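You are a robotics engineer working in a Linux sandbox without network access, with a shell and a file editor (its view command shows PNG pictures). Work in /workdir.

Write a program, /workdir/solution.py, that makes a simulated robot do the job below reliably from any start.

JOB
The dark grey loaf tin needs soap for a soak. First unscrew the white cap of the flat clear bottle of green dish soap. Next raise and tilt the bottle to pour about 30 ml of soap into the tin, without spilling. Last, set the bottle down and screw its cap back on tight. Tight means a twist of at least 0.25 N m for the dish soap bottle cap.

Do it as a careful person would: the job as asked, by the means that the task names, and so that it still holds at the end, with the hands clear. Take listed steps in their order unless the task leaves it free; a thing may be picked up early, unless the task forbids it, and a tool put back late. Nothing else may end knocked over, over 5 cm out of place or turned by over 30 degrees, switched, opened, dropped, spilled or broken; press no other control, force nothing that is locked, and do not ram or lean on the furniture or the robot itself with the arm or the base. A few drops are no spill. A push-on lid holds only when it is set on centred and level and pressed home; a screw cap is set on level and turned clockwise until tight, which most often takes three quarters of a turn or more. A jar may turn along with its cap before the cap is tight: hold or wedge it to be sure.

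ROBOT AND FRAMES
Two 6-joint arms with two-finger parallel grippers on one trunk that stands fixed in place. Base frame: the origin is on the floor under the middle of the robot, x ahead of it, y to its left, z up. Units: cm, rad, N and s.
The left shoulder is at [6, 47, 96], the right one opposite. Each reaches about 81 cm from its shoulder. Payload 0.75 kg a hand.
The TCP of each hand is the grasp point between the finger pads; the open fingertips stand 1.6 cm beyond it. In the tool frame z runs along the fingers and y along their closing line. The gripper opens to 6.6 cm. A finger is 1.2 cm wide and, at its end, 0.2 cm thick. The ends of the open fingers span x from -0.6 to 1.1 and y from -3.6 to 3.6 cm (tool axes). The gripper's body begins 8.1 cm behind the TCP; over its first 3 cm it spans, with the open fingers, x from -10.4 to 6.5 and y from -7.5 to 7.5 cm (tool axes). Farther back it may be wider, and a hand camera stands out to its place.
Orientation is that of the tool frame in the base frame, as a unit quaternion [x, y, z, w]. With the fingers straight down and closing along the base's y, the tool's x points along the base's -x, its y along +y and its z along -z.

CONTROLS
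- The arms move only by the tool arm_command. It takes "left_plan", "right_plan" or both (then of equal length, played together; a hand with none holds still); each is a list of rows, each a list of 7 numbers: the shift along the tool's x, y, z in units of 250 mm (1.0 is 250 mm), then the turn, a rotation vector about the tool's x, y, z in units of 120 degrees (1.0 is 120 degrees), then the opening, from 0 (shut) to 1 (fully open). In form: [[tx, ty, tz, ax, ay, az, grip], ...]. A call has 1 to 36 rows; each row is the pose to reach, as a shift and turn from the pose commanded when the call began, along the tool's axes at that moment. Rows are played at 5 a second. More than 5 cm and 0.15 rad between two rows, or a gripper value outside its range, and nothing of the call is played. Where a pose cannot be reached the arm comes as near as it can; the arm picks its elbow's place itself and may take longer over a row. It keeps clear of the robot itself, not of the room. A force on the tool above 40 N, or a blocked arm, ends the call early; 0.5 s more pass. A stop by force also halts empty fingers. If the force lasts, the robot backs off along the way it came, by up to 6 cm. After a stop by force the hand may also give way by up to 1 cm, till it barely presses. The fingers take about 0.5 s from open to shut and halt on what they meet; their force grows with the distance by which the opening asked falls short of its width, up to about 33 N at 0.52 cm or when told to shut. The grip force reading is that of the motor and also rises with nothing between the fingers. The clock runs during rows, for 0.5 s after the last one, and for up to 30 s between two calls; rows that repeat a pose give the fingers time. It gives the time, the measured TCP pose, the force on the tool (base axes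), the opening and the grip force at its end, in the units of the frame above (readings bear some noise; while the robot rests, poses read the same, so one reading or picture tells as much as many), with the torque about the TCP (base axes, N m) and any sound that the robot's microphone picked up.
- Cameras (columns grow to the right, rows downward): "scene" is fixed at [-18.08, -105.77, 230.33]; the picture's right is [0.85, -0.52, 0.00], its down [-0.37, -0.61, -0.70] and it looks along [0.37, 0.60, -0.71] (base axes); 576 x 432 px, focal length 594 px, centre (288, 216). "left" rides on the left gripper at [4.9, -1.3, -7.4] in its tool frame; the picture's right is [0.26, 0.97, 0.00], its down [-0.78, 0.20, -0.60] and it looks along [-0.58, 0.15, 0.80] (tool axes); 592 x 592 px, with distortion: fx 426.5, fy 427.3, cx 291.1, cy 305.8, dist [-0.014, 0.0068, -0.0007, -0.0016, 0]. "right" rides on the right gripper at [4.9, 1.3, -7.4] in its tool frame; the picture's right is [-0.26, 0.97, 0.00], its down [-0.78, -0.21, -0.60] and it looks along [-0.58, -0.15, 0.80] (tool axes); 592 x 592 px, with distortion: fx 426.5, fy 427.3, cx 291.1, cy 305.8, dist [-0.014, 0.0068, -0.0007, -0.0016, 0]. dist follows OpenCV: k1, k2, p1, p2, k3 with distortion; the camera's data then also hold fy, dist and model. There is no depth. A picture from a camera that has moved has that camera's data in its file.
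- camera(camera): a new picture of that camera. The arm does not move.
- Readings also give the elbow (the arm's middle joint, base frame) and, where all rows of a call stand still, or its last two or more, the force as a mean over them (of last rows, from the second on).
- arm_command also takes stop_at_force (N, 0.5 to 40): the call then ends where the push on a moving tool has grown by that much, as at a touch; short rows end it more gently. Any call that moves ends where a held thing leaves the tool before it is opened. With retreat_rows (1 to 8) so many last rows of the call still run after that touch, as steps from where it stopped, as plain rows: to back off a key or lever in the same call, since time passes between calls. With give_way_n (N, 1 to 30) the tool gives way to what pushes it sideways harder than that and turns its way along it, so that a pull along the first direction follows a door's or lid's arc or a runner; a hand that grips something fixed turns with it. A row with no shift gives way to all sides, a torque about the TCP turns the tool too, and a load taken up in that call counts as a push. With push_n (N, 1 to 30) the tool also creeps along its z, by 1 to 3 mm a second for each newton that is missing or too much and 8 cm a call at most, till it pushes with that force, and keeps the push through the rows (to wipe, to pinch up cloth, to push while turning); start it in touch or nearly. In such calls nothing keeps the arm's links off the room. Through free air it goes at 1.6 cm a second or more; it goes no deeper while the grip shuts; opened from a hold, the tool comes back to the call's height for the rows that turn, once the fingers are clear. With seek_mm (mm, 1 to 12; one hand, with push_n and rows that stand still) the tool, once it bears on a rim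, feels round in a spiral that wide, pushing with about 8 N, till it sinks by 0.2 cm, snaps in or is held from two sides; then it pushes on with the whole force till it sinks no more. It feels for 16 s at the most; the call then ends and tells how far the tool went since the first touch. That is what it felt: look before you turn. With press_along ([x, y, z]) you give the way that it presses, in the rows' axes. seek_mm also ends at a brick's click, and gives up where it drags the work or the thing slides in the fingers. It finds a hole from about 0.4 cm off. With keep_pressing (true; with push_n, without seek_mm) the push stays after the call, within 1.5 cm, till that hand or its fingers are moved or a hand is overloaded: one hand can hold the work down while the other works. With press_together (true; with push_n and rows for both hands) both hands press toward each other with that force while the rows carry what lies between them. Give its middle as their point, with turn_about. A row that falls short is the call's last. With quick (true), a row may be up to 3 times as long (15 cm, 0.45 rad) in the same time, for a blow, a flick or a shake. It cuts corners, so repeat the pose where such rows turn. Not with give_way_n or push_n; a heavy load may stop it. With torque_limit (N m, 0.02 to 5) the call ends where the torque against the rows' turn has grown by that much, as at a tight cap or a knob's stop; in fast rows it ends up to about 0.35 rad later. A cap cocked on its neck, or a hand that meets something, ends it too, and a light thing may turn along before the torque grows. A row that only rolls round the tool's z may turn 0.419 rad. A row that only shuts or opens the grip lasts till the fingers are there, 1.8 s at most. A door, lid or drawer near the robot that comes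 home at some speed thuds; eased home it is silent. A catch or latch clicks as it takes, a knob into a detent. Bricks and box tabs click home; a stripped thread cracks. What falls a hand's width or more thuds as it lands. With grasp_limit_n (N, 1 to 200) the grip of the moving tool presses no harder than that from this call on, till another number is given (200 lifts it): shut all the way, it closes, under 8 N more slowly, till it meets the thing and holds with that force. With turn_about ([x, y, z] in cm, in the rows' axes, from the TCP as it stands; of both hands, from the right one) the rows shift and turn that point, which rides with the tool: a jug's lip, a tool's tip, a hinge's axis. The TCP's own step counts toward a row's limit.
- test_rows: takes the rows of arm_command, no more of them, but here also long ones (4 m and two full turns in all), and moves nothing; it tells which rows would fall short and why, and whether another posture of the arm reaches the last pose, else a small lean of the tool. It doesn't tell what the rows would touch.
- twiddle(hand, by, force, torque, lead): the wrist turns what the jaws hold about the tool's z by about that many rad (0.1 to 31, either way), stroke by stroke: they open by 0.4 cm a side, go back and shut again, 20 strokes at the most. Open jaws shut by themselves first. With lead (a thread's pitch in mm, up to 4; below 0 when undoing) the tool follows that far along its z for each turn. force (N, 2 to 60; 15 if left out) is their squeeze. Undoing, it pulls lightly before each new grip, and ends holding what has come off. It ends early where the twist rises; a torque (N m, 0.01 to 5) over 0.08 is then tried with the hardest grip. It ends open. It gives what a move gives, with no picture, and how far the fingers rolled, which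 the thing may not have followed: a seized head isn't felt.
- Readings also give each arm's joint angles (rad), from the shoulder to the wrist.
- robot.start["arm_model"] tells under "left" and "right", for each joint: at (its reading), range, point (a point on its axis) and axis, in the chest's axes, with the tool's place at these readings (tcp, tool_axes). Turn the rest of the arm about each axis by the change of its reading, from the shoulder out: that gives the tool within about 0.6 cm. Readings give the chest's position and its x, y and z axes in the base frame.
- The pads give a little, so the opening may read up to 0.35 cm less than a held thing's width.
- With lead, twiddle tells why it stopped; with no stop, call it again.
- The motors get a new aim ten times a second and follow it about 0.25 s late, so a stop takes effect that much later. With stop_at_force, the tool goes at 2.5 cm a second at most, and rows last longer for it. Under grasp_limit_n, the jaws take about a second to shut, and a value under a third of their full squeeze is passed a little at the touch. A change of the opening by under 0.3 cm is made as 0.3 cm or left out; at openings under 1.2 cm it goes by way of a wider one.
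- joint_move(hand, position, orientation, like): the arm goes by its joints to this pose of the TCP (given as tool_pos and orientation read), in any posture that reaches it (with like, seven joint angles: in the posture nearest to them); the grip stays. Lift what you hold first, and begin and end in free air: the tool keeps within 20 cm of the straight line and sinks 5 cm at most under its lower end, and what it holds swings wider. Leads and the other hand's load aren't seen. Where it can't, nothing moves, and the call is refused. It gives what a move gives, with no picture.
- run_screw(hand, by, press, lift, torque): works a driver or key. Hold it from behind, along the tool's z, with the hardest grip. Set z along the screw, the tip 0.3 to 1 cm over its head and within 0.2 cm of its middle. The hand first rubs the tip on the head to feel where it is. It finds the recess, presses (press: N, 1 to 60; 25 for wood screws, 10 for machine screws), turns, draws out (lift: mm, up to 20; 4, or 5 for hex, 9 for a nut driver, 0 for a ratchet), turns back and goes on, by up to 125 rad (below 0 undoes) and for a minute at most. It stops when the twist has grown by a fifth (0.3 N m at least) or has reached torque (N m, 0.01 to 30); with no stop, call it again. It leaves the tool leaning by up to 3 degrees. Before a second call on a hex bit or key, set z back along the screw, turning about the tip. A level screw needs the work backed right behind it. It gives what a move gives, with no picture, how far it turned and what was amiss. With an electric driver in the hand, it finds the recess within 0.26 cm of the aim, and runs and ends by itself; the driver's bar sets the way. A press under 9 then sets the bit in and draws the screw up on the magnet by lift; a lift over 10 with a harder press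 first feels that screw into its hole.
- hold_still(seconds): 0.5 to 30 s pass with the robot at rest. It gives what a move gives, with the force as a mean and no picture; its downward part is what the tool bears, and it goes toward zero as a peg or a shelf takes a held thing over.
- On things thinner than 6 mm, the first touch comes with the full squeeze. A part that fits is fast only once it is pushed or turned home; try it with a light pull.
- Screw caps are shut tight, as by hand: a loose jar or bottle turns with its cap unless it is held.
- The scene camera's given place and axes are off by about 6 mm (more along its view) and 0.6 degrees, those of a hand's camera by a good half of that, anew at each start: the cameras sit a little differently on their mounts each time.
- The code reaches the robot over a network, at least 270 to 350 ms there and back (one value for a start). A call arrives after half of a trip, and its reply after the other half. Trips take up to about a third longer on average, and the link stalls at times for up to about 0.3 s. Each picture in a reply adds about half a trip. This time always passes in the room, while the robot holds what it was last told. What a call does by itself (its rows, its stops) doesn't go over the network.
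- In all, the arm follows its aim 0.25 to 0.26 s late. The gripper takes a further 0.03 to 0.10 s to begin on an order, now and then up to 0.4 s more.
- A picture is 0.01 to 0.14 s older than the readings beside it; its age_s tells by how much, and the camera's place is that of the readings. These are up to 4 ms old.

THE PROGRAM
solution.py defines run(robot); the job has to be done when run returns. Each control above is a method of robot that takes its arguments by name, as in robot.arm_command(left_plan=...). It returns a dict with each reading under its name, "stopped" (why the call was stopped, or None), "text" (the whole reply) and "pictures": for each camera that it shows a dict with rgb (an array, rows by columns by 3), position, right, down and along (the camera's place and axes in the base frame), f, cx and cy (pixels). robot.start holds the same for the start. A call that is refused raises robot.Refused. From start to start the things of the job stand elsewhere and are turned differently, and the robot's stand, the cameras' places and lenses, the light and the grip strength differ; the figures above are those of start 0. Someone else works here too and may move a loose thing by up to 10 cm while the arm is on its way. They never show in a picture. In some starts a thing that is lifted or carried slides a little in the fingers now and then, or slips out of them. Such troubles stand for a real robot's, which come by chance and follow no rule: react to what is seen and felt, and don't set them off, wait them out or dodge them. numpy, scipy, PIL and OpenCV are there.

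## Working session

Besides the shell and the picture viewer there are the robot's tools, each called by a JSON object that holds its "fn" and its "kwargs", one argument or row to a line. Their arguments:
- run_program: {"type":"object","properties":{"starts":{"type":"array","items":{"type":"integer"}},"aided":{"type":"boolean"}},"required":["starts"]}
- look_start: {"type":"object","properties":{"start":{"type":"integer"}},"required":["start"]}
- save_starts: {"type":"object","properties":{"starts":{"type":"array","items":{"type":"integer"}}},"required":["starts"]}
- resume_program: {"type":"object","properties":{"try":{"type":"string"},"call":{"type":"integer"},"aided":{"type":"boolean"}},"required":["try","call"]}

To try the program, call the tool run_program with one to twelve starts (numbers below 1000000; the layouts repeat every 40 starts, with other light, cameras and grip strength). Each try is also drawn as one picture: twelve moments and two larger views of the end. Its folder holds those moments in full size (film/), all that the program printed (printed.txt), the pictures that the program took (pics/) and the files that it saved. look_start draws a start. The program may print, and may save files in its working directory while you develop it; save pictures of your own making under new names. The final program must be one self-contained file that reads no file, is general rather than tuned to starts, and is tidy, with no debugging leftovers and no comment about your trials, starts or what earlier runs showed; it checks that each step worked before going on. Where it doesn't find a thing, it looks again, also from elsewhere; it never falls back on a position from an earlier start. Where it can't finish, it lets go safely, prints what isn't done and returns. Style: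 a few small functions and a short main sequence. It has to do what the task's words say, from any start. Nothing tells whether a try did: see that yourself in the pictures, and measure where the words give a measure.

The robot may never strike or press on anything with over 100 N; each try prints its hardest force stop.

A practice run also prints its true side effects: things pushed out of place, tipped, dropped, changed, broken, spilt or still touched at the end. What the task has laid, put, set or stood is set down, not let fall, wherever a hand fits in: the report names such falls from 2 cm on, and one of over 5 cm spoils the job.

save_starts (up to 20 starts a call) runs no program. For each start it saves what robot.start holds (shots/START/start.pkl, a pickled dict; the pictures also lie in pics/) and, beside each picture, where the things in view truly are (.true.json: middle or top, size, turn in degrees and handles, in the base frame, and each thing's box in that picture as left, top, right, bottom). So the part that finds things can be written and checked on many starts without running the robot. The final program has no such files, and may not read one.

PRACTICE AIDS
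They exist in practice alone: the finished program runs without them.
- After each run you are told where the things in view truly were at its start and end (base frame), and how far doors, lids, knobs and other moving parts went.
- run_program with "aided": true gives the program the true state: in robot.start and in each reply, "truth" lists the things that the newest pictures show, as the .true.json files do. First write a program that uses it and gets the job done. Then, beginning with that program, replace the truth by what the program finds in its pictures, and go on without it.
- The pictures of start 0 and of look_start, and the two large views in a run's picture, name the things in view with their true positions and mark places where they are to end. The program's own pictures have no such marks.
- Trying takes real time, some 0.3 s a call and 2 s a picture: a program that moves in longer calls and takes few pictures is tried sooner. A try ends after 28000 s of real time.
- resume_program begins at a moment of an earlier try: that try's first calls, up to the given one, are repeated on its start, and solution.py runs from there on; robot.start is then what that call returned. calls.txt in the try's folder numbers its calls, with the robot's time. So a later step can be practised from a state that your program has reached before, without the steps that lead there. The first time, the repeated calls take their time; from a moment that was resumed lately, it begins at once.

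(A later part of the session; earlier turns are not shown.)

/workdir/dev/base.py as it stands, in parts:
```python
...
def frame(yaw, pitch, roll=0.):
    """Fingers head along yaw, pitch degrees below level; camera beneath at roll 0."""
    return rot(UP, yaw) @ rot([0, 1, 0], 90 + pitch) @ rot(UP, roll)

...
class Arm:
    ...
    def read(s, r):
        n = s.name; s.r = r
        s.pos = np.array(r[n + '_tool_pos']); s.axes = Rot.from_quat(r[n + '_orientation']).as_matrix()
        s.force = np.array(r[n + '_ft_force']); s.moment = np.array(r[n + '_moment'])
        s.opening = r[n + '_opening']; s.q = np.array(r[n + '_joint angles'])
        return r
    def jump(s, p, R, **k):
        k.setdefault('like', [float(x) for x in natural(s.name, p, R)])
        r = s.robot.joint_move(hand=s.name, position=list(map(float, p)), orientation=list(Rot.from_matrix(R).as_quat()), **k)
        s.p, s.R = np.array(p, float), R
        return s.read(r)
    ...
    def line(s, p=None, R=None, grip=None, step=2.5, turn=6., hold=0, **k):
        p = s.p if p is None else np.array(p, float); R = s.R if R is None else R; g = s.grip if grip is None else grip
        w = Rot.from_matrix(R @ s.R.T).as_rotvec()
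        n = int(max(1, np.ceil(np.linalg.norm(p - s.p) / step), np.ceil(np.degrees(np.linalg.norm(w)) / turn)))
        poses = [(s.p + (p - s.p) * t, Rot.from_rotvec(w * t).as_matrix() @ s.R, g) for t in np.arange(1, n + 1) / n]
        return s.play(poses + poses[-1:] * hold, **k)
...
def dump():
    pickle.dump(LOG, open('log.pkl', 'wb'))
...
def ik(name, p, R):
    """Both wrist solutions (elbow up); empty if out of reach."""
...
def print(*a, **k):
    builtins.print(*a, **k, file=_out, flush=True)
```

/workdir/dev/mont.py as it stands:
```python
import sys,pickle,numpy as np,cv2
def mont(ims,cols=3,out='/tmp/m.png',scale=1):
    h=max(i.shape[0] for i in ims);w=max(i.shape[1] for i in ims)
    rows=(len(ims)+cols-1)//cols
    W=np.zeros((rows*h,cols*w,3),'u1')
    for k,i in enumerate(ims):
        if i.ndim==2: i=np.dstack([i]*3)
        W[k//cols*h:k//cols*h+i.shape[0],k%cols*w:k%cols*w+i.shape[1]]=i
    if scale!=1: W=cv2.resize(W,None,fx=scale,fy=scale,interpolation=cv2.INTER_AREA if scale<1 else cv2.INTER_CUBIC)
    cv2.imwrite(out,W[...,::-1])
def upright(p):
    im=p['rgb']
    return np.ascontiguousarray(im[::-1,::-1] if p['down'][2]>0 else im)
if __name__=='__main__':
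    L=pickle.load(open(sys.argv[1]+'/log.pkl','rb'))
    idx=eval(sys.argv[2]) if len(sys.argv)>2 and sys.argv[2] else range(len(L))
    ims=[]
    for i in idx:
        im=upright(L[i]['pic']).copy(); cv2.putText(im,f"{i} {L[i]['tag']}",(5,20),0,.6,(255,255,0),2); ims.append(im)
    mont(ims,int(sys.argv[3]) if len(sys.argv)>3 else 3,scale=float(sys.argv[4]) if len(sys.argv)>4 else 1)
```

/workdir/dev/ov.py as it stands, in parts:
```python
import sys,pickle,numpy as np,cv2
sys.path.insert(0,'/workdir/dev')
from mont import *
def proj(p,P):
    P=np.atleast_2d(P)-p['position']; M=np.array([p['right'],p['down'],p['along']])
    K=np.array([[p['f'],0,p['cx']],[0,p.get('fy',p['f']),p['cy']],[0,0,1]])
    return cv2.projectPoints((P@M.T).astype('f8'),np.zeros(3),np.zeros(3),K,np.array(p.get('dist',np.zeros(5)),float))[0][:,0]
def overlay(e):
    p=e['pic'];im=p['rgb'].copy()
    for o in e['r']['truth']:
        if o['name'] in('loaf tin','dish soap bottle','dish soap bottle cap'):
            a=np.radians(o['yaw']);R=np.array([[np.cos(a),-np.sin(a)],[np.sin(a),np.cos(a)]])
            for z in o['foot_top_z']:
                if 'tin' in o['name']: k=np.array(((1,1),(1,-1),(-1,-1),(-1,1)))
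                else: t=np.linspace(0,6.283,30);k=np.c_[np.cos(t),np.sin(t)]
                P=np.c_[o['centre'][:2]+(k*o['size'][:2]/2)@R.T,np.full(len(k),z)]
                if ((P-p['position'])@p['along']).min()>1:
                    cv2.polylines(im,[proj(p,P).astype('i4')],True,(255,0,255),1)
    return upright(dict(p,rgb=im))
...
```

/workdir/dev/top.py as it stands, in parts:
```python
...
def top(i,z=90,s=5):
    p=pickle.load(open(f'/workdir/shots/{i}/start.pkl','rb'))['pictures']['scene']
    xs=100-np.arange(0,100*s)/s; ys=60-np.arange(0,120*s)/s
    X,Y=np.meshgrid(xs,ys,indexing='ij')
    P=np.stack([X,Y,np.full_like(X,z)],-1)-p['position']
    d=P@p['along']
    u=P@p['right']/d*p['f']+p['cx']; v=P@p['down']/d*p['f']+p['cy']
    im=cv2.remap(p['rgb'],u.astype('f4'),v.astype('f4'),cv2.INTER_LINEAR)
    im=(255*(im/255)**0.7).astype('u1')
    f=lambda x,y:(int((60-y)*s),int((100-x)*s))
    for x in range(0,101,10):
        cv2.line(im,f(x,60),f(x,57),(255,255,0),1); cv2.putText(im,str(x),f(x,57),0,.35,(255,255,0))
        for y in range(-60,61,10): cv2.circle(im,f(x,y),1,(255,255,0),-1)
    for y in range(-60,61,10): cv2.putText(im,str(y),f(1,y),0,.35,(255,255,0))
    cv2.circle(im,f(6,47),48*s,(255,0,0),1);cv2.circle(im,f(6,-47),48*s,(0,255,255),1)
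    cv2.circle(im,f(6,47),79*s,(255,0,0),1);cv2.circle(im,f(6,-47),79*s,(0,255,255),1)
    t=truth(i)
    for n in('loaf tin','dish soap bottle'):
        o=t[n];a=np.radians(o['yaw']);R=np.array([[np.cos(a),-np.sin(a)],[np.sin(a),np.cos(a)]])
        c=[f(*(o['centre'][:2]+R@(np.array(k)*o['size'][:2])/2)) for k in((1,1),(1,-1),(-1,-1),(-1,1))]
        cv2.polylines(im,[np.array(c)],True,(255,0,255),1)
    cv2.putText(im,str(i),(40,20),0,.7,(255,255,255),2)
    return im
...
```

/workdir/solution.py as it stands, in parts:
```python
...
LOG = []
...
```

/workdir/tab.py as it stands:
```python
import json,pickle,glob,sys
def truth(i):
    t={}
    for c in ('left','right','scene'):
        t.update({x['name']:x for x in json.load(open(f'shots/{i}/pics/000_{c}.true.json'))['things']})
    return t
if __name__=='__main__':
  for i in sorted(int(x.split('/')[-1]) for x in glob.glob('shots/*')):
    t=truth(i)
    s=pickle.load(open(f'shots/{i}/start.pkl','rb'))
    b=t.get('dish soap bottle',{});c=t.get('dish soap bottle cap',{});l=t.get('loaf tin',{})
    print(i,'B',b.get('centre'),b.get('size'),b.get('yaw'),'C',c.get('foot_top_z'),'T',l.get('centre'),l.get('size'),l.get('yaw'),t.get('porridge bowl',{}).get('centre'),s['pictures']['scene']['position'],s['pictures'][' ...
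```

View /tmp/m.png

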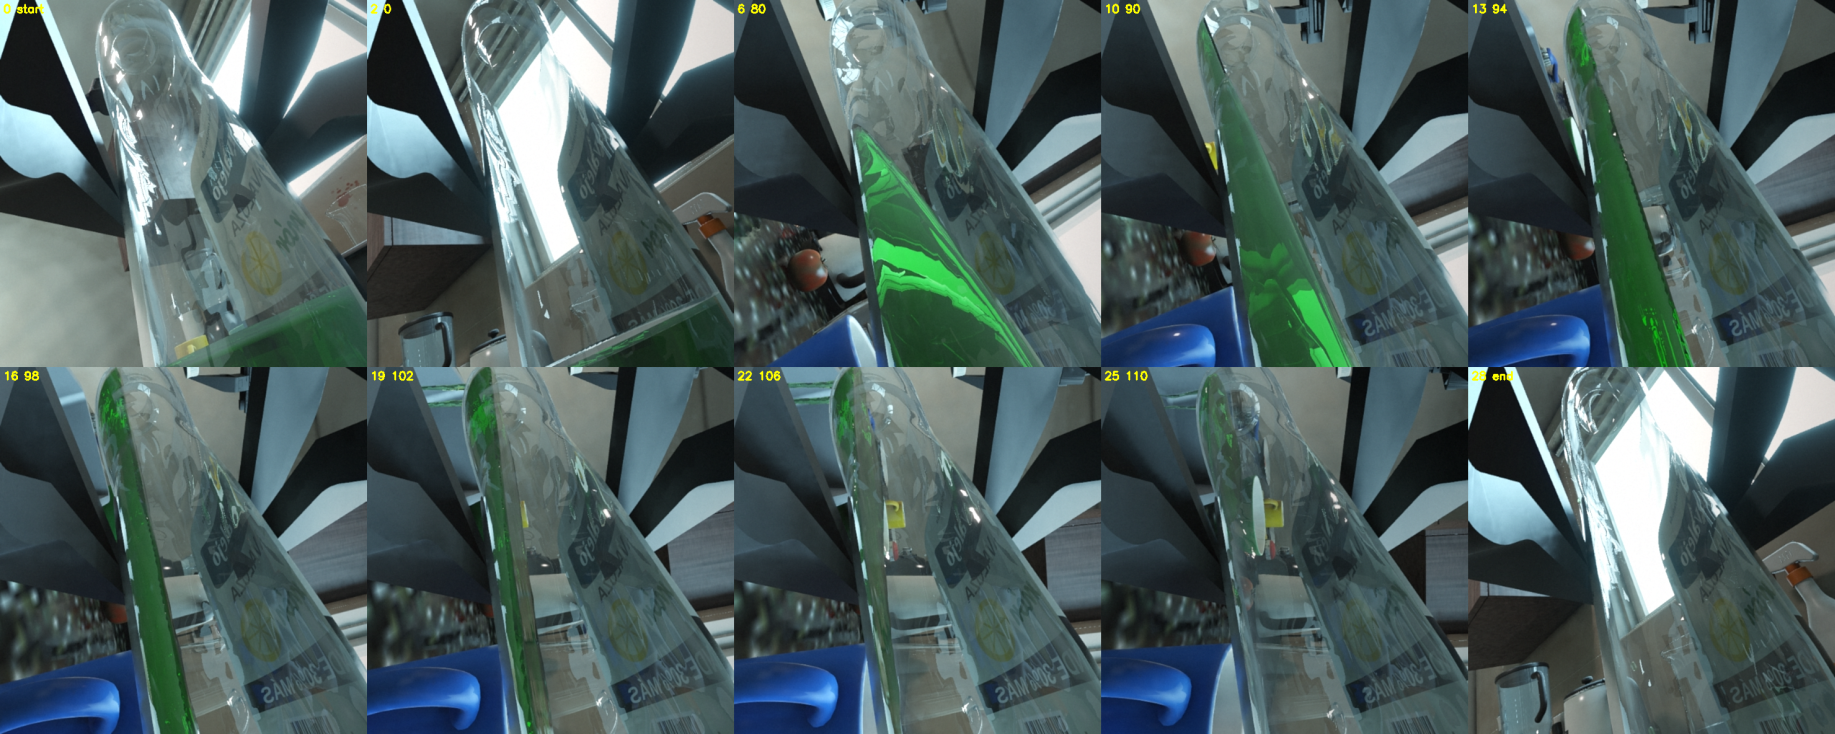

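```bash
cd /workdir; python3 - <<'E'
import sys;sys.path.insert(0,'dev')
from mont import *
L=pickle.load(open('runs/007_start1/log.pkl','rb'))
ims=[upright(L[i]['pic'])[0:330,220:470] for i in (18,20,21,23,27)]
ims=[(255*(i/255.)**.8).astype('u1') for i in ims]
mont(ims,5,scale=1.5)
E
python3 - <<'E'
import sys;sys.path.insert(0,'/workdir/dev');sys.path.insert(0,'/workdir')
from mont import *
from tab import truth
from ov import proj
ims=[]
for i in (1,2,7,8,12,14,15,16,17,20,24,25,26,27,31,33,34,35,37,9):
    p=pickle.load(open(f'/workdir/shots/{i}/start.pkl','rb'))['pictures']['scene'];b=np.array(truth(i)['dish soap bottle']['centre'])
    b[2]=94;u=proj(p,b)[0];s=np.linalg.norm(b-p['position'])/p['f']*16
    M=np.array([[s,0,90-s*u[0]],[0,s,110-s*u[1]]]);im=cv2.warpAffine(p['rgb'],M,(180,220),flags=cv2.INTER_CUBIC)
    cv2.putText(im,str(i),(5,20),0,.6,(255,255,0),2);ims.append(im)
mont(ims,10,'/tmp/m2.png')
E
```

```text
(no output)
```

View /tmp/m.png

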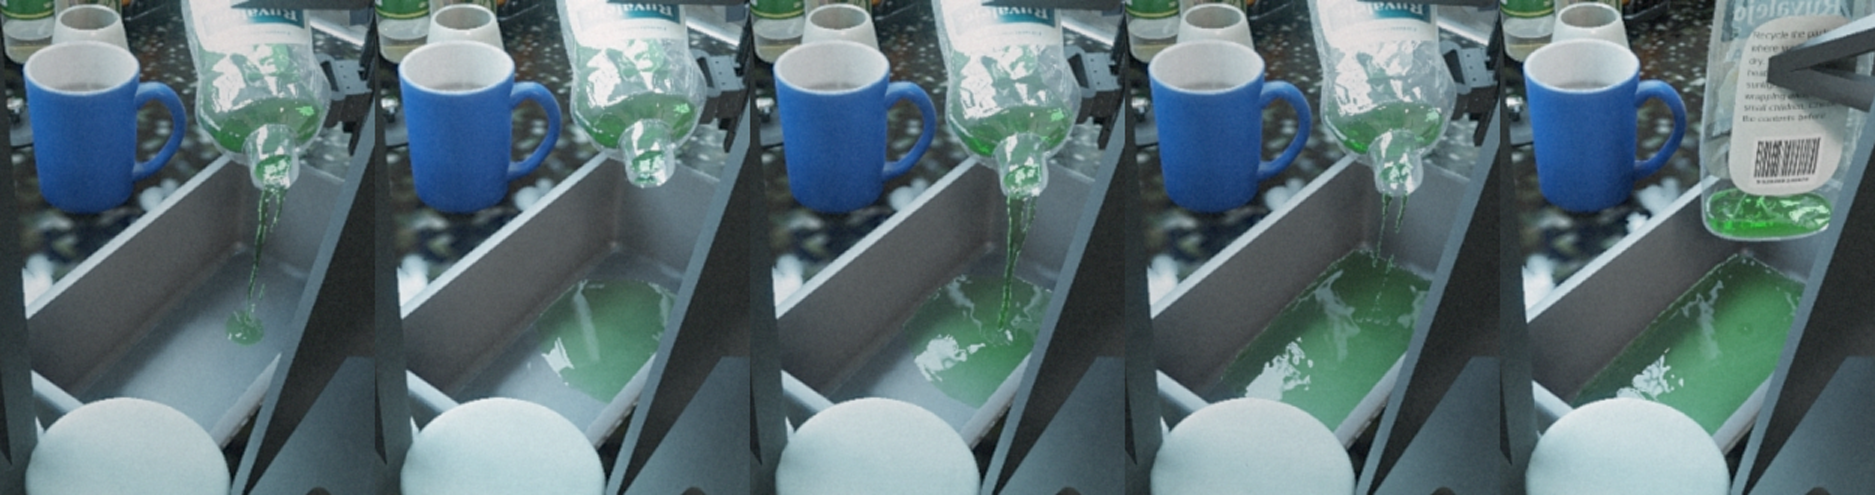

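View /tmp/m2.png

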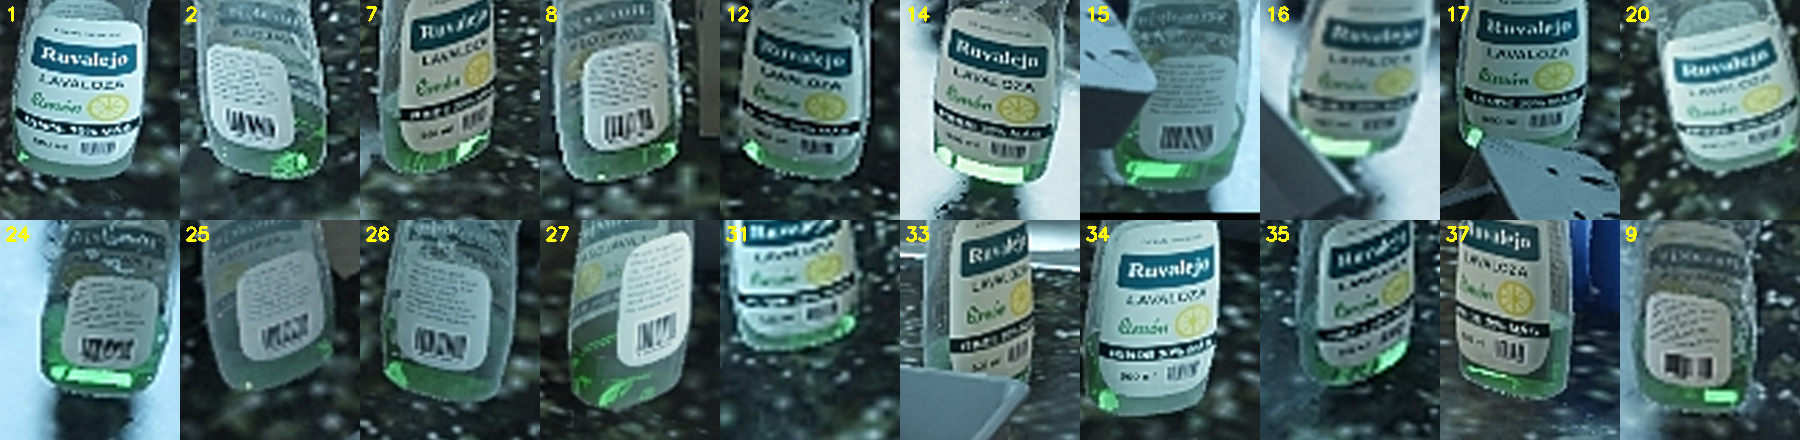

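```bash
cd /workdir; cat > dev/e5.py <<'E'
def run(robot):
    rng = np.random.default_rng(0); D = []
    for name, c, R, span in (('right', [45, -15, 125], frame(45, 0), 6), ('right', [31, 8, 112], frame(66, 0), 3), ('left', [30, 17, 113], frame(-50, 90), 3)):
        A = Arm(robot, name); c = np.array(c, float)
        if name == 'left':
            B = Arm(robot, 'right'); B.read(robot.hold_still(seconds=.5)); B.jump([30, -30, 115], frame(30, 0))
        A.jump(c, R)
        for k in range(30):
            q0 = A.q.copy()
            s = span if k % 3 == 0 else .8
            p = (c if k % 3 == 0 else A.p) + rng.uniform(-s, s, 3)
            Rr = Rot.from_rotvec(rng.uniform(-1, 1, 3) * s * .015).as_matrix() @ (R if k % 3 == 0 else A.R)
            if not ik(name, p, Rr): continue
            A.line(p, Rr)
            D.append((name, q0, A.q.copy(), min(ik(name, A.p, A.R), key=lambda q: np.abs(q - A.q).sum()), A.p, A.pos, A.force))
    pickle.dump(D, open('fr.pkl', 'wb'))
E
cat dev/base.py dev/e5.py > solution.py
```

```text
(no output)
```

{"fn": "run_program", "kwargs": {
  "starts": [2,4,5]
}}

```text
start 2: the program ran to its end; ended at 118 s after 95 calls; force stops 0; side effects: none; picture: runs/008_start2/film.png
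truly, at the start (base frame, cm): dish soap bottle middle [58.8, -12.9, 100.7], turned -6.0 degrees; loaf tin middle [52.0, 17.0, 93.5], turned -90.0 degrees; dish brush middle [32.0, 75.0, 92.0], turned -90.0 degrees; porridge bowl middle [60.5, 38.5, 93.4], turned -90.0 degrees; used fork middle [60.0, 51.0, 91.1], turned -6.0 degrees; mug of coffee middle [59.0, 66.5, 94.7], turned -120.0 degrees; greasy spoon middle [60.0, 56.0, 90.9], turned 3.0 degrees; dish soap bottle cap middle [58.8, -12.9, 110.8], turned -6.0 degrees
truly, at the end (base frame, cm): dish soap bottle middle [58.8, -12.9, 100.7], turned -6.0 degrees; loaf tin middle [52.0, 17.0, 93.5], turned -90.0 degrees; dish soap bottle cap middle [58.8, -12.9, 110.8], turned -6.0 degrees; top drawer middle [47.5, 13.4, 77.4], slid to 0.0 (shut 0.0, open 42.0)
truly, parts that move: tap spout turns from 0 (shut) to -70 (open) degrees: 0 at the start, 0 to 0 on the way, 0 at the end; top drawer slides from 0 (shut) to 420 (open) mm: 0 at the start, 0 to 0 on the way, 0 at the end

start 4: the program ran to its end; ended at 124 s after 95 calls; force stops 1, the hardest at 40 N; side effects: none; picture: runs/008_start4/film.png
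truly, at the start (base frame, cm): dish soap bottle middle [68.7, -18.0, 100.7], turned -29.0 degrees; loaf tin middle [53.1, 8.1, 93.5], turned -80.0 degrees; dish brush middle [32.0, 70.0, 92.0], turned -90.0 degrees; mug of coffee middle [59.0, 61.5, 94.7], turned -120.0 degrees; porridge bowl middle [60.5, 33.5, 93.4], turned -90.0 degrees; used fork middle [60.0, 46.0, 91.1], turned -6.0 degrees; greasy spoon middle [60.0, 51.0, 90.9], turned 3.0 degrees
truly, at the end (base frame, cm): dish soap bottle middle [68.7, -18.0, 100.7], turned -29.0 degrees; loaf tin middle [53.1, 8.1, 93.5], turned -80.0 degrees; dish soap bottle cap middle [68.7, -18.0, 110.8], turned -29.0 degrees; porridge bowl middle [60.5, 33.5, 93.4], turned -90.0 degrees
truly, parts that move: spray bottle trigger turns from 0 (shut) to 20 (open) degrees: -0 at the start, -0 to -0 on the way, -0 at the end

start 5: the program ran to its end; ended at 116 s after 95 calls; force stops 0; side effects: none; picture: runs/008_start5/film.png
truly, at the start (base frame, cm): dish soap bottle middle [59.4, -22.9, 100.7], turned -58.0 degrees; loaf tin middle [52.6, 16.6, 93.5], turned -173.0 degrees; dish brush middle [32.0, 70.0, 92.0], turned -90.0 degrees; dish soap bottle cap middle [59.4, -22.9, 110.8], turned -58.0 degrees; mug of coffee middle [59.0, 61.5, 94.7], turned -120.0 degrees; porridge bowl middle [60.5, 33.5, 93.4], turned -90.0 degrees; used fork middle [60.0, 46.0, 91.1], turned -6.0 degrees; greasy spoon middle [60.0, 51.0, 90.9], turned 3.0 degrees
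truly, at the end (base frame, cm): dish soap bottle middle [59.4, -22.9, 100.7], turned -58.0 degrees; loaf tin middle [52.6, 16.6, 93.5], turned -173.0 degrees; dish soap bottle cap middle [59.4, -22.9, 110.8], turned -58.0 degrees; top drawer middle [47.5, 8.4, 77.4], slid to 0.0 (shut 0.0, open 42.0); porridge bowl middle [60.5, 33.5, 93.4], turned -90.0 degrees
truly, parts that move: spray bottle trigger turns from 0 (shut) to 20 (open) degrees: -0 at the start, -0 to -0 on the way, -0 at the end; top drawer slides from 0 (shut) to 420 (open) mm: 0 at the start, 0 to 0 on the way, 0 at the end
```

```bash
cd /workdir; ls runs; python3 -c "import matplotlib" ; python3 - <<'E'
import pickle,glob,numpy as np
np.set_printoptions(precision=2,suppress=True,linewidth=160)
for f in sorted(glob.glob('runs/*/fr.pkl')):
    D=pickle.load(open(f,'rb'));print(f,len(D))
    for a,b in((0,30),(30,60),(60,90)):
        d=D[a:b];q0,q,qc=[np.degrees([x[i] for x in d]) for i in(1,2,3)]
        e=q-qc;m=q-q0;s=''
        for j in(0,1,3,4,5,6):
            u=e[m[:,j]>.4,j];v=e[m[:,j]<-.4,j]
            s+=f' | {u.mean():5.2f}~{u.std():.2f} {v.mean():5.2f}~{v.std():.2f}'
        print(d[0][0][0],s)
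E
```

```text
003_start0
004_start1
005_start1
006_start1
007_start1
008_start2
008_start4
008_start5
runs/008_start2/fr.pkl 90
r  |  0.89~2.95  2.71~2.44 | 14.81~7.56 14.31~7.48 | -16.54~8.80 -19.85~9.27 | -38.28~29.01 -57.69~58.92 | -1.35~8.13 -7.72~11.18 | 59.15~58.80 45.41~36.43
r  | -0.12~0.10  0.24~0.09 |  0.14~0.08  2.49~0.05 | -0.17~0.16  0.98~0.10 | -0.11~0.72  0.29~0.56 | -0.02~0.23  0.70~0.13 | -0.31~0.47  0.02~0.78
l  | -0.15~0.14  0.24~0.10 | -0.08~0.19  2.14~0.12 | -0.14~0.17  1.08~0.26 | -0.24~0.17  0.21~0.16 | -0.35~0.20  0.34~0.21 | -0.23~0.21  0.22~0.13
runs/008_start4/fr.pkl 90
r  |  1.20~3.03  2.86~2.46 | 14.52~7.72 13.89~7.57 | -16.53~8.64 -18.23~10.42 | -35.20~31.89 -49.28~59.93 |  0.97~8.66 -6.21~9.25 | 58.38~60.57 39.08~31.22
r  | -0.08~0.15  0.16~0.08 |  0.05~0.14  2.34~0.09 | -0.05~0.14  1.13~0.20 | -0.28~0.69  0.18~0.52 | -0.03~0.31  0.55~0.22 | -0.19~0.58  0.21~0.65
l  | -0.13~0.11  0.22~0.12 | -0.12~0.28  2.03~0.15 | -0.11~0.15  1.22~0.38 | -0.23~0.12  0.30~0.12 | -0.30~0.26  0.26~0.22 | -0.24~0.16  0.18~0.16
runs/008_start5/fr.pkl 90
r  |  1.12~3.17  2.94~2.41 | 15.30~7.68 12.66~8.35 | -16.73~8.72 -19.49~9.32 | -41.99~30.85 -45.11~50.88 | -1.42~8.16 -7.70~11.17 | 46.92~51.66 42.89~30.36
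r  | -0.18~0.17  0.20~0.13 |  0.25~0.15  2.60~0.06 | -0.04~0.27  0.86~0.21 | -0.39~0.55  0.13~0.69 | -0.00~0.22  0.72~0.27 | -0.21~0.68  0.24~0.49
l  | -0.06~0.17  0.43~0.24 |  0.02~0.11  1.93~0.18 | -0.02~0.35  1.13~0.40 | -0.14~0.17  0.01~0.04 | -0.33~0.27  0.21~0.22 | -0.18~0.13  0.38~0.26Traceback (most recent call last):
  File "<string>", line 1, in <module>
    import matplotlib
ModuleNotFoundError: No module named 'matplotlib'
```

```bash
cd /workdir; mkdir -p src; cat > src/a_head.py <<'E'
"""Pour about 30 ml of dish soap into the loaf tin and close the bottle again.

The right hand carries, holds and tilts the bottle; the left hand works the cap and watches.
Lengths are in cm; angles are in degrees, except for joints and turns of the cap (rad).
"""
import cv2
import numpy as np
from scipy import ndimage, optimize
from scipy.spatial.transform import Rotation

UP = np.array([0.0, 0.0, 1.0])
COUNTER = 90.0                       # height of the worktop
CAP_RADIUS, CAP_HEIGHT, CAP_TOP = 1.5, 1.8, 21.7
MOUTH_HEIGHT = 21.3
TIN_SIZE = (25.0, 13.0, 7.0)


class Failed(Exception):
    """A step didn't work and can't be tried again."""


def turn(axis, degrees):
    return Rotation.from_rotvec(np.asarray(axis, float) * np.radians(degrees)).as_matrix()


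def ahead(heading):
    return turn(UP, heading)[:, 0]


def attitude(heading, pitch, roll=0.0):
    """Tool axes with the fingers along heading, pitch below level; at roll 0 the camera is underneath."""
    return turn(UP, heading) @ turn([0, 1, 0], 90 + pitch) @ turn(UP, roll)


def wrap(angle, period):
    return (angle + period / 2) % period - period / 2


E
cat > src/b_arm.py <<'E'
# ---------------------------------------------------------------- arms

class Arm:
    """One arm: its kinematics, its last readings, and moves that make up for joint friction."""
    UPPER, FORE, HAND, CRANK = 30.59, 29.99, 19.97, 0.196

    def __init__(self, robot, name):
        self.robot, self.name = robot, name
        self.side = 1 if name == "right" else -1
        self.shoulder = np.array([6.0, -47.0 * self.side, 96.0])
        self.lag = np.radians([[-0.15, 0.1, 0, -0.1, 0, -0.2, 0], [0.2, 2.2, 0, 1.0, 0, 0.4, 0]])
        self.way = np.zeros(7, int)          # row of self.lag that holds for each joint
        self.grip = 1.0
        self.read(robot.start)
        self.aim = (self.pos, self.axes)

    def read(self, reply):
        self.pos = np.array(reply[self.name + "_tool_pos"])
        self.axes = Rotation.from_quat(reply[self.name + "_orientation"]).as_matrix()
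        self.joints = np.array(reply[self.name + "_joint angles"])
        self.opening = reply[self.name + "_opening"]
        return reply

    def facing(self, point):
        return np.degrees(np.arctan2(point[1] - self.shoulder[1], point[0] - self.shoulder[0]))

    def stretch(self, pos, axes):
        """Distance of the wrist from the shoulder as a share of the most there is."""
        return np.linalg.norm(pos - self.HAND * axes[:, 2] - self.shoulder) / (self.UPPER + self.FORE)

    def pose_of(self, q):
        pan, upper, fore = self.side * q[0], q[1] + self.CRANK, q[1] + q[3]
        axes = (Rotation.from_euler("ZY", [pan, fore])
                * Rotation.from_euler("ZYZ", [self.side * q[4], q[5], self.side * q[6]])).as_matrix()
        out = self.UPPER * np.sin(upper) + self.FORE * np.sin(fore)
        high = self.UPPER * np.cos(upper) + self.FORE * np.cos(fore)
        return self.shoulder + [out * np.cos(pan), out * np.sin(pan), high] + self.HAND * axes[:, 2], axes

    def joints_for(self, pos, axes, near):
        if self.stretch(pos, axes) > 0.9995:
            raise Failed(f"the {self.name} arm can't reach {np.round(pos)}")
        wrist = pos - self.HAND * axes[:, 2] - self.shoulder
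        a, b, d = self.UPPER, self.FORE, np.linalg.norm(wrist)
        pan, lean = np.arctan2(wrist[1], wrist[0]), np.arccos(wrist[2] / d)
        upper = lean - np.arccos((a * a + d * d - b * b) / (2 * a * d)) - self.CRANK
        fore = lean + np.arccos((b * b + d * d - a * a) / (2 * b * d))
        m = Rotation.from_euler("ZY", [pan, fore]).as_matrix().T @ axes
        twist, bend = np.arctan2(m[1, 2], m[0, 2]), np.arccos(np.clip(m[2, 2], -1, 1))
        roll = np.arctan2(m[1, 0] - m[0, 1], m[0, 0] + m[1, 1]) - twist
        options = [np.array([self.side * pan, upper, 0, fore - upper, self.side * wrap(twist + flip, 2 * np.pi),
                             sign * bend, self.side * wrap(roll - flip, 2 * np.pi)])
                   for flip, sign in ((0, 1), (np.pi, -1))]
        return min(options, key=lambda q: abs(q[4] - near[4]))

    def lead(self, before, after):
        """The joint angles to ask for, so that the arm coming from before ends at after."""
        moved = np.abs(after - before) > 5e-4
        self.way = np.where(moved, after < before, self.way)
        return after - self.lag[self.way, range(7)]

    def learn(self, before):
        asked = self.joints_for(*self.aim, self.joints)
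        for j in (0, 1, 3, 5):
            if (self.joints[j] - before[j]) * (1 - 2 * self.way[j]) > 0.002:
                self.lag[self.way[j], j] = self.joints[j] - asked[j]

    def send(self, poses, spin=0.14, **options):
        """Play poses as they are; returns why the arm stopped early, or None."""
        steps = []
        for end in poses:
            steps += between(steps[-1] if steps else self.aim, end, 4.5, np.degrees(spin))
        while steps:
            (pos, axes), part, steps = self.aim, steps[:20], steps[20:]
            rows = [[*(axes.T @ (p - pos) / 25), *Rotation.from_matrix(axes.T @ r).as_rotvec(degrees=True) / 120,
                     self.grip] for p, r in part]
            reply = self.read(self.robot.arm_command(**{self.name + "_plan": np.array(rows).tolist()}, **options))
            self.aim = part[-1]
            if reply["stopped"]:
                self.aim = self.pose_of(self.joints - self.lag[self.way, range(7)])
                return reply["stopped"]
        return None

    def follow(self, path, free=True):
        """Lead the tool through these poses; free says that it touches nothing on the way."""
        start = q = self.joints
        poses = []
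        for pos, axes in path:
            before, q = q, self.joints_for(pos, axes, q)
            poses.append(self.pose_of(self.lead(before, q)))
        stopped = self.send(poses)
        if stopped:
            raise Failed(f"the {self.name} arm was stopped: {stopped}")
        if free:
            self.learn(start)

    def go(self, pos, axes=None, within=0.6, step=2.5, free=True):
        """Move in a straight line, and again while the readings are too far off."""
        goal = (np.asarray(pos, float), self.axes if axes is None else axes)
        for _ in range(3):
            self.follow(between((self.pos, self.axes), goal, step, 6), free)
            if np.linalg.norm(self.pos - goal[0]) < within:
                break

    def swing(self, pos, axes):
        """A long move by the joints, to the posture with an untwisted forearm."""
        before, q = self.joints, self.joints_for(np.asarray(pos, float), axes, np.zeros(7))
        asked = self.lead(before, q)
        self.aim = self.pose_of(asked)
        reply = self.read(self.robot.joint_move(hand=self.name, position=self.aim[0].tolist(), like=asked.tolist(),
                                                orientation=Rotation.from_matrix(self.aim[1]).as_quat().tolist()))
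        if reply["stopped"]:
            raise Failed(f"the {self.name} arm was stopped: {reply['stopped']}")

    def roll(self, angle, rise=0.0, rate=0.4, **options):
        """Turn the wrist about the fingers (rad, clockwise seen from the wrist)."""
        pos, axes = self.aim
        shares = np.linspace(0, 1, int(abs(angle) / rate) + 2)[1:]
        for part in np.array_split(shares, int(abs(angle) / 2.9) + 1):
            stopped = self.send([(pos + rise * s * UP, axes @ turn(UP, np.degrees(angle * s))) for s in part],
                                spin=0.41, **options)
            if stopped:
                return stopped
        return None

    def fingers(self, grip):
        self.grip = grip
        self.send([self.aim] * 2)
        return self.opening

    def lower(self, most):
        """Sink in small steps until the tool, or what it holds, bears on something."""
        floor = self.pos[2] - most
        pos, axes = self.pos, self.axes
        while self.pos[2] > floor:
            height, pos = self.pos[2], pos - 0.4 * UP
            self.send([self.pose_of(self.lead(self.joints, self.joints_for(pos, axes, self.joints)))])
            if height - self.pos[2] < 0.12 and self.pos[2] - pos[2] > 0.45:
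                return True
        return False

    def look(self):
        return View(self.robot.camera(camera=self.name)["pictures"][self.name])


def between(start, end, step, degrees):
    """Poses on the straight way to end, no farther apart than step and degrees."""
    shift, spin = end[0] - start[0], Rotation.from_matrix(end[1] @ start[1].T)
    count = int(max(np.linalg.norm(shift) / step, np.degrees(spin.magnitude()) / degrees)) + 1
    return [(start[0] + shift * s, (spin ** s).as_matrix() @ start[1]) for s in np.arange(1, count + 1) / count]


E
cat > dev/hook.py <<'E'

# ---- development logging
import pickle, builtins, traceback, sys
_out = open('out.txt', 'w')
def log(*a): builtins.print(*a, file=_out, flush=True)
print = log
np.set_printoptions(precision=2, suppress=True, linewidth=170)
def _where():
    f = sys._getframe(2); names = []
    while f and f.f_code.co_name != 'run':
        names.append(f.f_code.co_name); f = f.f_back
    return '<'.join(n for n in names if n not in ('send', 'follow', '<listcomp>', 'job', '_run'))
class Spy:
    def __init__(s, robot):
        s._r = robot; s.start = robot.start; s.Refused = robot.Refused; s.LOG = []; s.last = robot.start; s.n = 0; s.T = {}; s.note(robot.start)
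    def note(s, r):
        for t in r.get('truth', []): s.T[t['name']] = t
    def brief(s):
        return ' '.join(f"{k}{t['centre']} y{t['yaw']:.0f} t{t['tilt']}" for k, t in (('B', s.T.get('dish soap bottle')), ('C', s.T.get('dish soap bottle cap'))) if t)
    def __getattr__(s, name):
        f = getattr(s._r, name)
        def call(**k):
            r = f(**k); s.n += 1; s.note(r)
            if name == 'camera':
                c = k['camera']
                s.LOG.append(dict(tag=_where(), cam=c, n=s.n, pic=r['pictures'][c], r=dict(truth=list(s.T.values())), last={a: b for a, b in s.last.items() if a not in ('pictures', 'truth', 'arm_model')}))
                log(f'{s.n} PIC{len(s.LOG) - 1} {c} {_where()}')
            elif 'time' in r:
                s.last = r; h = k.get('hand') or ('left' if 'left_plan' in k else 'right')
                ex = ' | '.join(l for l in r['text'].split('\n') if not l.startswith(('left', 'right', 'chest', 'time')))
                log(f"{s.n} {r['time']:.0f}s {h[0]} {_where()} {np.array(r[h + '_tool_pos'])} o{r[h + '_opening']} q{np.array(r[h + '_joint angles'])[[0, 1, 3, 4, 5, 6]]} F{np.round(r[h + '_ft_force'])} Mz{r[h + '_moment'][2]} {s.brief()} {r['stopped'] or ''} {ex}")
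            return r
        return call
_run = run
def run(robot):
    spy = Spy(robot)
    try: _run(spy)
    except Exception: log(traceback.format_exc()); builtins.print(traceback.format_exc()[-600:])
    pickle.dump(spy.LOG, open('log.pkl', 'wb'))
E
cat > dev/e6.py <<'E'
class View:
    def __init__(s, pic): s.pic = pic
def tin_gap(p, tin):
    q = np.abs((turn(UP, -tin[1]) @ (p - tin[0]))[:2]) - np.array(TIN_SIZE[:2]) / 2
    return np.linalg.norm(np.maximum(q, 0)) + min(q.max(), 0)
def work_spot(left, right, edge, tin):
    def room(p):
        back = ahead(right.facing(p)); side = np.cross(back, UP)
        return min(p[0] - edge - 4, tin_gap(p, tin) - 6, tin_gap(p - 8 * back + 7.5 * side, tin) - 2, tin_gap(p - 14 * back + 7.5 * side, tin) - 2,
                   46 - np.linalg.norm((p - left.shoulder)[:2]), 78 - np.linalg.norm((p - right.shoulder)[:2]))
    p = max((np.array([x, y, COUNTER]) for x in np.arange(25, 50, .5) for y in np.arange(0, 35, .5)), key=room)
    log('spot', p, room(p)); return p
def run(robot):
    T = robot.T; left, right = Arm(robot, 'left'), Arm(robot, 'right')
    for arm, h, roll in ((left, -35, 165), (right, 35, 165)):
        R = attitude(h, 42, roll); arm.swing(arm.shoulder + 23 * ahead(h) + 50.5 * UP + arm.HAND * R[:, 2], R); arm.look()
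    cap = np.array(T['dish soap bottle cap']['centre']); tin = (np.array(T['loaf tin']['centre']), T['loaf tin']['yaw'])
    edge = T['porridge bowl']['centre'][0] - 35.5
    S = work_spot(left, right, edge, tin)
    h = right.facing(cap); R = attitude(h, 0)
    right.swing(cap - 13 * ahead(h) + 1.5 * UP, R); right.look()
    right.go(cap - 6 * ahead(h), R, .3); right.look()
    right.go(cap, R, .3, step=1.5); right.look()
    right.fingers(0); z0 = right.pos[2]
    right.go(cap + 3 * UP, R); right.go(cap + 9.5 * UP - 4 * ahead(h), R); right.look()
    h = right.facing(S); R = attitude(h, 0); c = S + (z0 - COUNTER) * UP
    hl = left.facing(S); RL = attitude(hl, 90)
    left.swing(S + 30 * UP - 12 * ahead(hl), RL); left.look()
    right.swing(c + 9.5 * UP, R); right.go(c + 1 * UP, R, .3); log(right.lower(2.5)); right.fingers(1); left.look()
    right.go(right.pos - 9 * ahead(h), R); right.go(S - 11 * ahead(h) + 10 * UP, R); right.look(); left.look()
    cap = np.array(T['dish soap bottle cap']['centre'])
    left.go(cap + 6.5 * UP - 2 * ahead(hl), RL, .3); left.look()
    left.go(cap + 4 * UP, RL, .2); left.look()
    left.go(cap + 1 * UP, RL, .2); left.look()
    left.fingers(0); d = wrap(h - T['dish soap bottle']['yaw'], 180); left.roll(-np.radians(d), rate=.2); left.fingers(1); right.look()
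    b = np.array(T['dish soap bottle']['centre']); b[2] = 100
    right.go(b - 6 * ahead(h), R, .3); right.look()
    right.go(b, R, .3, step=1.5); right.fingers(0); right.look(); left.look()
E
cat > dev/t.py <<'E'
exec(open('/workdir/src/a_head.py').read()+open('/workdir/src/b_arm.py').read())
import pickle
class Rb: start=pickle.load(open('/workdir/shots/0/start.pkl','rb'))
for n in('left','right'):
    A=Arm(Rb,n);print(A.pose_of(A.joints)[0]-A.pos)
    rng=np.random.default_rng(0)
    for k in range(200):
        q=rng.uniform([-1,-.5,0,.5,-2.9,-1.5,-3],[1,1,0,2.5,2.9,2.1,3])
        if A.pose_of(q)[0][0]<20: continue
        e=A.joints_for(*A.pose_of(q),q)-q
        if abs(e).max()>1e-6: print(q,e)
E
python3 dev/t.py | head; cat src/a_head.py src/b_arm.py dev/e6.py dev/hook.py > solution.py
```

```text
[-0.07670994 -0.0101643   0.00386071]
[-0.03490154 -0.03        0.0469974 ]
```

{"fn": "run_program", "kwargs": {
  "starts": [3,7,13,17,24,39],
  "aided": true
}}

```text
start 3: the program ran to its end; ended at 25 s after 18 calls; force stops 0; side effects: dish soap/cap is still touched; picture: runs/009_start3/film.png
truly, at the start (base frame, cm): dish soap bottle middle [67.7, -16.9, 100.7], turned 115.0 degrees; loaf tin middle [58.3, 18.2, 93.5], turned -7.0 degrees; dish brush middle [37.0, 75.0, 92.0], turned -90.0 degrees; porridge bowl middle [65.5, 38.5, 93.4], turned -90.0 degrees
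truly, at the end (base frame, cm): dish soap bottle middle [63.8, -18.6, 110.5], turned 115.0 degrees; loaf tin middle [58.3, 18.2, 93.5], turned -7.0 degrees; dish soap bottle cap middle [63.7, -18.4, 120.6], turned 115.0 degrees; olive oil bottle cap middle [92.7, -10.8, 105.6], turned -93.0 degrees; used mug middle [76.0, 1.5, 94.7], turned -140.0 degrees; wine vinegar bottle cap middle [99.6, -15.0, 112.2], turned -68.0 degrees; china salt pot middle [87.2, -6.2, 93.7], turned -90.0 degrees; tap spout middle [86.9, -47.8, 115.9], turned to 0.0 degrees (shut 0.0, open -70.0); sunflower oil bottle cap middle [99.3, -8.9, 110.1], turned -80.0 degrees; olive oil bottle middle [92.7, -10.8, 98.1], turned -93.0 degrees; tap lever middle [85.2, -42.6, 95.1], turned to 0.0 degrees (shut 0.0, open 26.0); wine vinegar bottle middle [99.6, -15.0, 101.4], turned -68.0 degrees; sunflower oil bottle middle [99.3, -8.9, 100.4], turned -80.0 degrees; tap temperature collar middle [86.9, -43.1, 94.5], turned to -0.0 degrees (shut 0.0, open 88.0); yellow sponge middle [99.3, -22.6, 96.4]; sink stopper middle [88.5, 1.5, 91.3], turned -90.0 degrees
truly, parts that move: tap lever turns from 0 (shut) to 26 (open) degrees: 0 at the start, 0 to 0 on the way, 0 at the end; tap spout turns from 0 (shut) to -70 (open) degrees: 0 at the start, 0 to 0 on the way, 0 at the end; tap temperature collar turns from 0 (shut) to 88 (open) degrees: -0 at the start, -0 to -0 on the way, -0 at the end
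^^^^^^^^^^^^^^^^^^^^^^^^^^^^^^^^^^^^^^^^^^^^^^^^^^^^^^^^^^^^^^^
                                            orientation=Rotation.from_matrix(self.aim[1]).as_quat().tolist()))
                                            ^^^^^^^^^^^^^^^^^^^^^^^^^^^^^^^^^^^^^^^^^^^^^^^^^^^^^^^^^^^^^^^^^
  File "solution.py", line 250, in call
    r = f(**k); s.n += 1; s.note(r)
           ~~~~~~~~~~~~^^
Refused: it found no way there; nothing moved

start 7: the program ran to its end; ended at 59 s after 46 calls; force stops 0; side effects: dish soap is still touched; picture: runs/009_start7/film.png
truly, at the start (base frame, cm): dish soap bottle middle [53.5, -7.5, 100.7], turned -102.0 degrees; loaf tin middle [50.7, 16.9, 93.5], turned 106.0 degrees; porridge bowl middle [60.5, 43.5, 93.4], turned -90.0 degrees; dish brush middle [32.0, 80.0, 92.0], turned -90.0 degrees; used fork middle [60.0, 56.0, 91.1], turned -6.0 degrees; greasy spoon middle [60.0, 61.0, 90.9], turned 3.0 degrees; mug of coffee middle [59.0, 71.5, 94.7], turned -120.0 degrees
truly, at the end (base frame, cm): dish soap bottle middle [33.7, 17.0, 100.7], turned -111.0 degrees; loaf tin middle [50.7, 16.9, 93.5], turned 106.0 degrees; dish soap bottle cap middle [33.4, 17.1, 110.8], turned -111.0 degrees; top drawer middle [47.5, 18.4, 77.4], slid to 0.0 (shut 0.0, open 42.0); porridge bowl middle [60.5, 43.5, 93.4], turned -90.0 degrees; used mug middle [71.0, 6.5, 94.7], turned -140.0 degrees
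truly, parts that move: tap lever turns from 0 (shut) to 26 (open) degrees: 0 at the start, 0 to 0 on the way, 0 at the end; top drawer slides from 0 (shut) to 420 (open) mm: 0 at the start, 0 to 0 on the way, 0 at the end

start 13: the program ran to its end; ended at 22 s after 15 calls; force stops 0; side effects: none; picture: runs/009_start13/film.png
truly, at the start (base frame, cm): dish soap bottle middle [66.8, -20.9, 100.7], turned 102.0 degrees; loaf tin middle [59.4, 13.3, 93.5], turned 173.0 degrees; dish brush middle [32.0, 70.0, 92.0], turned -90.0 degrees; dish soap bottle cap middle [66.8, -20.9, 110.8], turned 102.0 degrees; mug of coffee middle [59.0, 61.5, 94.7], turned -120.0 degrees; porridge bowl middle [60.5, 33.5, 93.4], turned -90.0 degrees; used fork middle [60.0, 46.0, 91.1], turned -6.0 degrees; greasy spoon middle [60.0, 51.0, 90.9], turned 3.0 degrees
truly, at the end (base frame, cm): dish soap bottle middle [66.9, -20.5, 100.7], turned 102.0 degrees; loaf tin middle [59.4, 13.3, 93.5], turned 173.0 degrees; dish soap bottle cap middle [66.9, -20.5, 110.8], turned 102.0 degrees; olive oil bottle cap middle [87.7, -15.8, 105.6], turned -93.0 degrees; used mug middle [71.0, -3.5, 94.7], turned -140.0 degrees; wine vinegar bottle cap middle [94.5, -20.0, 112.2], turned -68.0 degrees; china salt pot middle [82.2, -11.3, 93.7], turned -90.0 degrees; olive oil bottle middle [87.7, -15.8, 98.1], turned -93.0 degrees; sunflower oil bottle cap middle [94.3, -13.9, 110.1], turned -80.0 degrees; wine vinegar bottle middle [94.5, -20.0, 101.4], turned -68.0 degrees; sunflower oil bottle middle [94.3, -13.9, 100.4], turned -80.0 degrees; yellow sponge middle [94.3, -27.7, 96.4]; sink stopper middle [83.5, -3.5, 91.3], turned -90.0 degrees; tap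 spout middle [81.9, -52.8, 115.9], turned to 0.0 degrees (shut 0.0, open -70.0); tap lever middle [80.2, -47.7, 95.1], turned to 0.0 degrees (shut 0.0, open 26.0); tap temperature collar middle [81.9, -48.1, 94.5], turned to -0.0 degrees (shut 0.0, open 88.0)
truly, parts that move: tap lever turns from 0 (shut) to 26 (open) degrees: 0 at the start, 0 to 0 on the way, 0 at the end; tap spout turns from 0 (shut) to -70 (open) degrees: 0 at the start, 0 to 0 on the way, 0 at the end; tap temperature collar turns from 0 (shut) to 88 (open) degrees: -0 at the start, -0 to -0 on the way, -0 at the end
n run
    right.go(cap + 3 * UP, R); right.go(cap + 9.5 * UP - 4 * ahead(h), R); right.look()
                               ~~~~~~~~^^^^^^^^^^^^^^^^^^^^^^^^^^^^^^^^^^
  File "solution.py", line 138, in go
    self.follow(between((self.pos, self.axes), goal, step, 6), free)
    ~~~~~~~~~~~^^^^^^^^^^^^^^^^^^^^^^^^^^^^^^^^^^^^^^^^^^^^^^^^^^^^^
  File "solution.py", line 130, in follow
    raise Failed(f"the {self.name} arm was stopped: {stopped}")
<run_path>.Failed: the right arm was stopped: stopped in row 1 (right hand): the held thing left the tool; the commanded pose is now the measured one

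start 17: the program ran to its end; ended at 7 s after 4 calls; force stops 0; side effects: none; picture: runs/009_start17/film.png
truly, at the start (base frame, cm): dish soap bottle middle [55.1, -4.9, 100.7], turned -15.0 degrees; loaf tin middle [67.1, 22.0, 93.5], turned -3.0 degrees; dish brush middle [42.0, 80.0, 92.0], turned -90.0 degrees
truly, at the end (base frame, cm): dish soap bottle middle [55.1, -4.9, 100.7], turned -15.0 degrees; loaf tin middle [67.1, 22.0, 93.5], turned -3.0 degrees; dish soap bottle cap middle [55.1, -4.9, 110.8], turned -14.0 degrees
Traceback (most recent call last):
  File "solution.py", line 264, in run
    try: _run(spy)
         ~~~~^^^^^
  File "solution.py", line 207, in run
    edge = T['porridge bowl']['centre'][0] - 35.5
           ~^^^^^^^^^^^^^^^^^
KeyError: 'porridge bowl'

start 24: the program ran to its end; ended at 67 s after 51 calls; force stops 0; side effects: dish soap is still touched; dish soap/cap is still touched; picture: runs/009_start24/film.png
truly, at the start (base frame, cm): dish soap bottle middle [57.6, -14.1, 100.7], turned 131.0 degrees; loaf tin middle [50.2, 12.9, 93.5], turned 2.0 degrees; dish brush middle [32.0, 70.0, 92.0], turned -90.0 degrees; mug of coffee middle [59.0, 61.5, 94.7], turned -120.0 degrees; porridge bowl middle [60.5, 33.5, 93.4], turned -90.0 degrees; used fork middle [60.0, 46.0, 91.1], turned -6.0 degrees; greasy spoon middle [60.0, 51.0, 90.9], turned 3.0 degrees; dish soap bottle cap middle [57.6, -14.1, 110.8], turned 131.0 degrees
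truly, at the end (base frame, cm): dish soap bottle middle [28.9, 11.9, 100.8], turned -101.0 degrees; loaf tin middle [50.2, 12.9, 93.5], turned 2.0 degrees; dish soap bottle cap middle [29.3, 11.7, 110.9], turned -101.0 degrees; top drawer middle [47.5, 8.4, 77.4], slid to 0.0 (shut 0.0, open 42.0); porridge bowl middle [60.5, 33.5, 93.4], turned -90.0 degrees; second drawer middle [47.4, 8.4, 60.9], slid to 0.0 (shut 0.0, open 42.0)
truly, parts that move: top drawer slides from 0 (shut) to 420 (open) mm: 0 at the start, 0 to 0 on the way, 0 at the end; spray bottle trigger turns from 0 (shut) to 20 (open) degrees: -0 at the start, -0 to -0 on the way, -0 at the end; second drawer slides from 0 (shut) to 420 (open) mm: 0 at the start, 0 to 0 on the way, 0 at the end

start 39: the program ran to its end; ended at 24 s after 17 calls; force stops 0; side effects: dish soap is still touched; dish soap/cap is still touched; picture: runs/009_start39/film.png
truly, at the start (base frame, cm): dish soap bottle middle [56.1, -20.4, 100.7], turned 165.0 degrees; loaf tin middle [52.0, -0.6, 93.5], turned 89.0 degrees; dish brush middle [32.0, 60.0, 92.0], turned -90.0 degrees; dish soap bottle cap middle [56.1, -20.4, 110.8], turned 165.0 degrees; mug of coffee middle [59.0, 51.5, 94.7], turned -120.0 degrees; greasy spoon middle [60.0, 41.0, 90.9], turned 3.0 degrees; used fork middle [60.0, 36.0, 91.1], turned -6.0 degrees; porridge bowl middle [60.5, 23.5, 93.4], turned -90.0 degrees
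truly, at the end (base frame, cm): dish soap bottle middle [52.8, -23.4, 110.6], turned 166.0 degrees; loaf tin middle [52.0, -0.6, 93.5], turned 89.0 degrees; dish soap bottle cap middle [53.1, -24.1, 120.7], turned 166.0 degrees; used mug middle [71.0, -13.5, 94.7], turned -140.0 degrees; olive oil bottle cap middle [87.7, -25.8, 105.6], turned -93.0 degrees; china salt pot middle [82.2, -21.3, 93.7], turned -90.0 degrees; olive oil bottle middle [87.7, -25.8, 98.1], turned -93.0 degrees; sunflower oil bottle cap middle [94.3, -23.9, 110.1], turned -80.0 degrees; wine vinegar bottle cap middle [94.5, -30.0, 112.2], turned -68.0 degrees; furred glass middle [79.0, -3.0, 94.6], turned -90.0 degrees; sink stopper middle [83.5, -13.5, 91.3], turned -90.0 degrees; porridge bowl middle [60.5, 23.5, 93.4], turned -90.0 degrees
truly, parts that move: spray bottle trigger turns from 0 (shut) to 20 (open) degrees: -0 at the start, -0 to -0 on the way, -0 at the end
^^^^^^^^^^^^^^^^^^^^^^^^^^^^^^^^^^^^^^^^^^^^^^^^^^^^^^^^^^^^^^^
                                            orientation=Rotation.from_matrix(self.aim[1]).as_quat().tolist()))
                                            ^^^^^^^^^^^^^^^^^^^^^^^^^^^^^^^^^^^^^^^^^^^^^^^^^^^^^^^^^^^^^^^^^
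  File "solution.py", line 250, in call
    r = f(**k); s.n += 1; s.note(r)
           ~~~~~~~~~~~~^^
Refused: it found no way there; nothing moved
```

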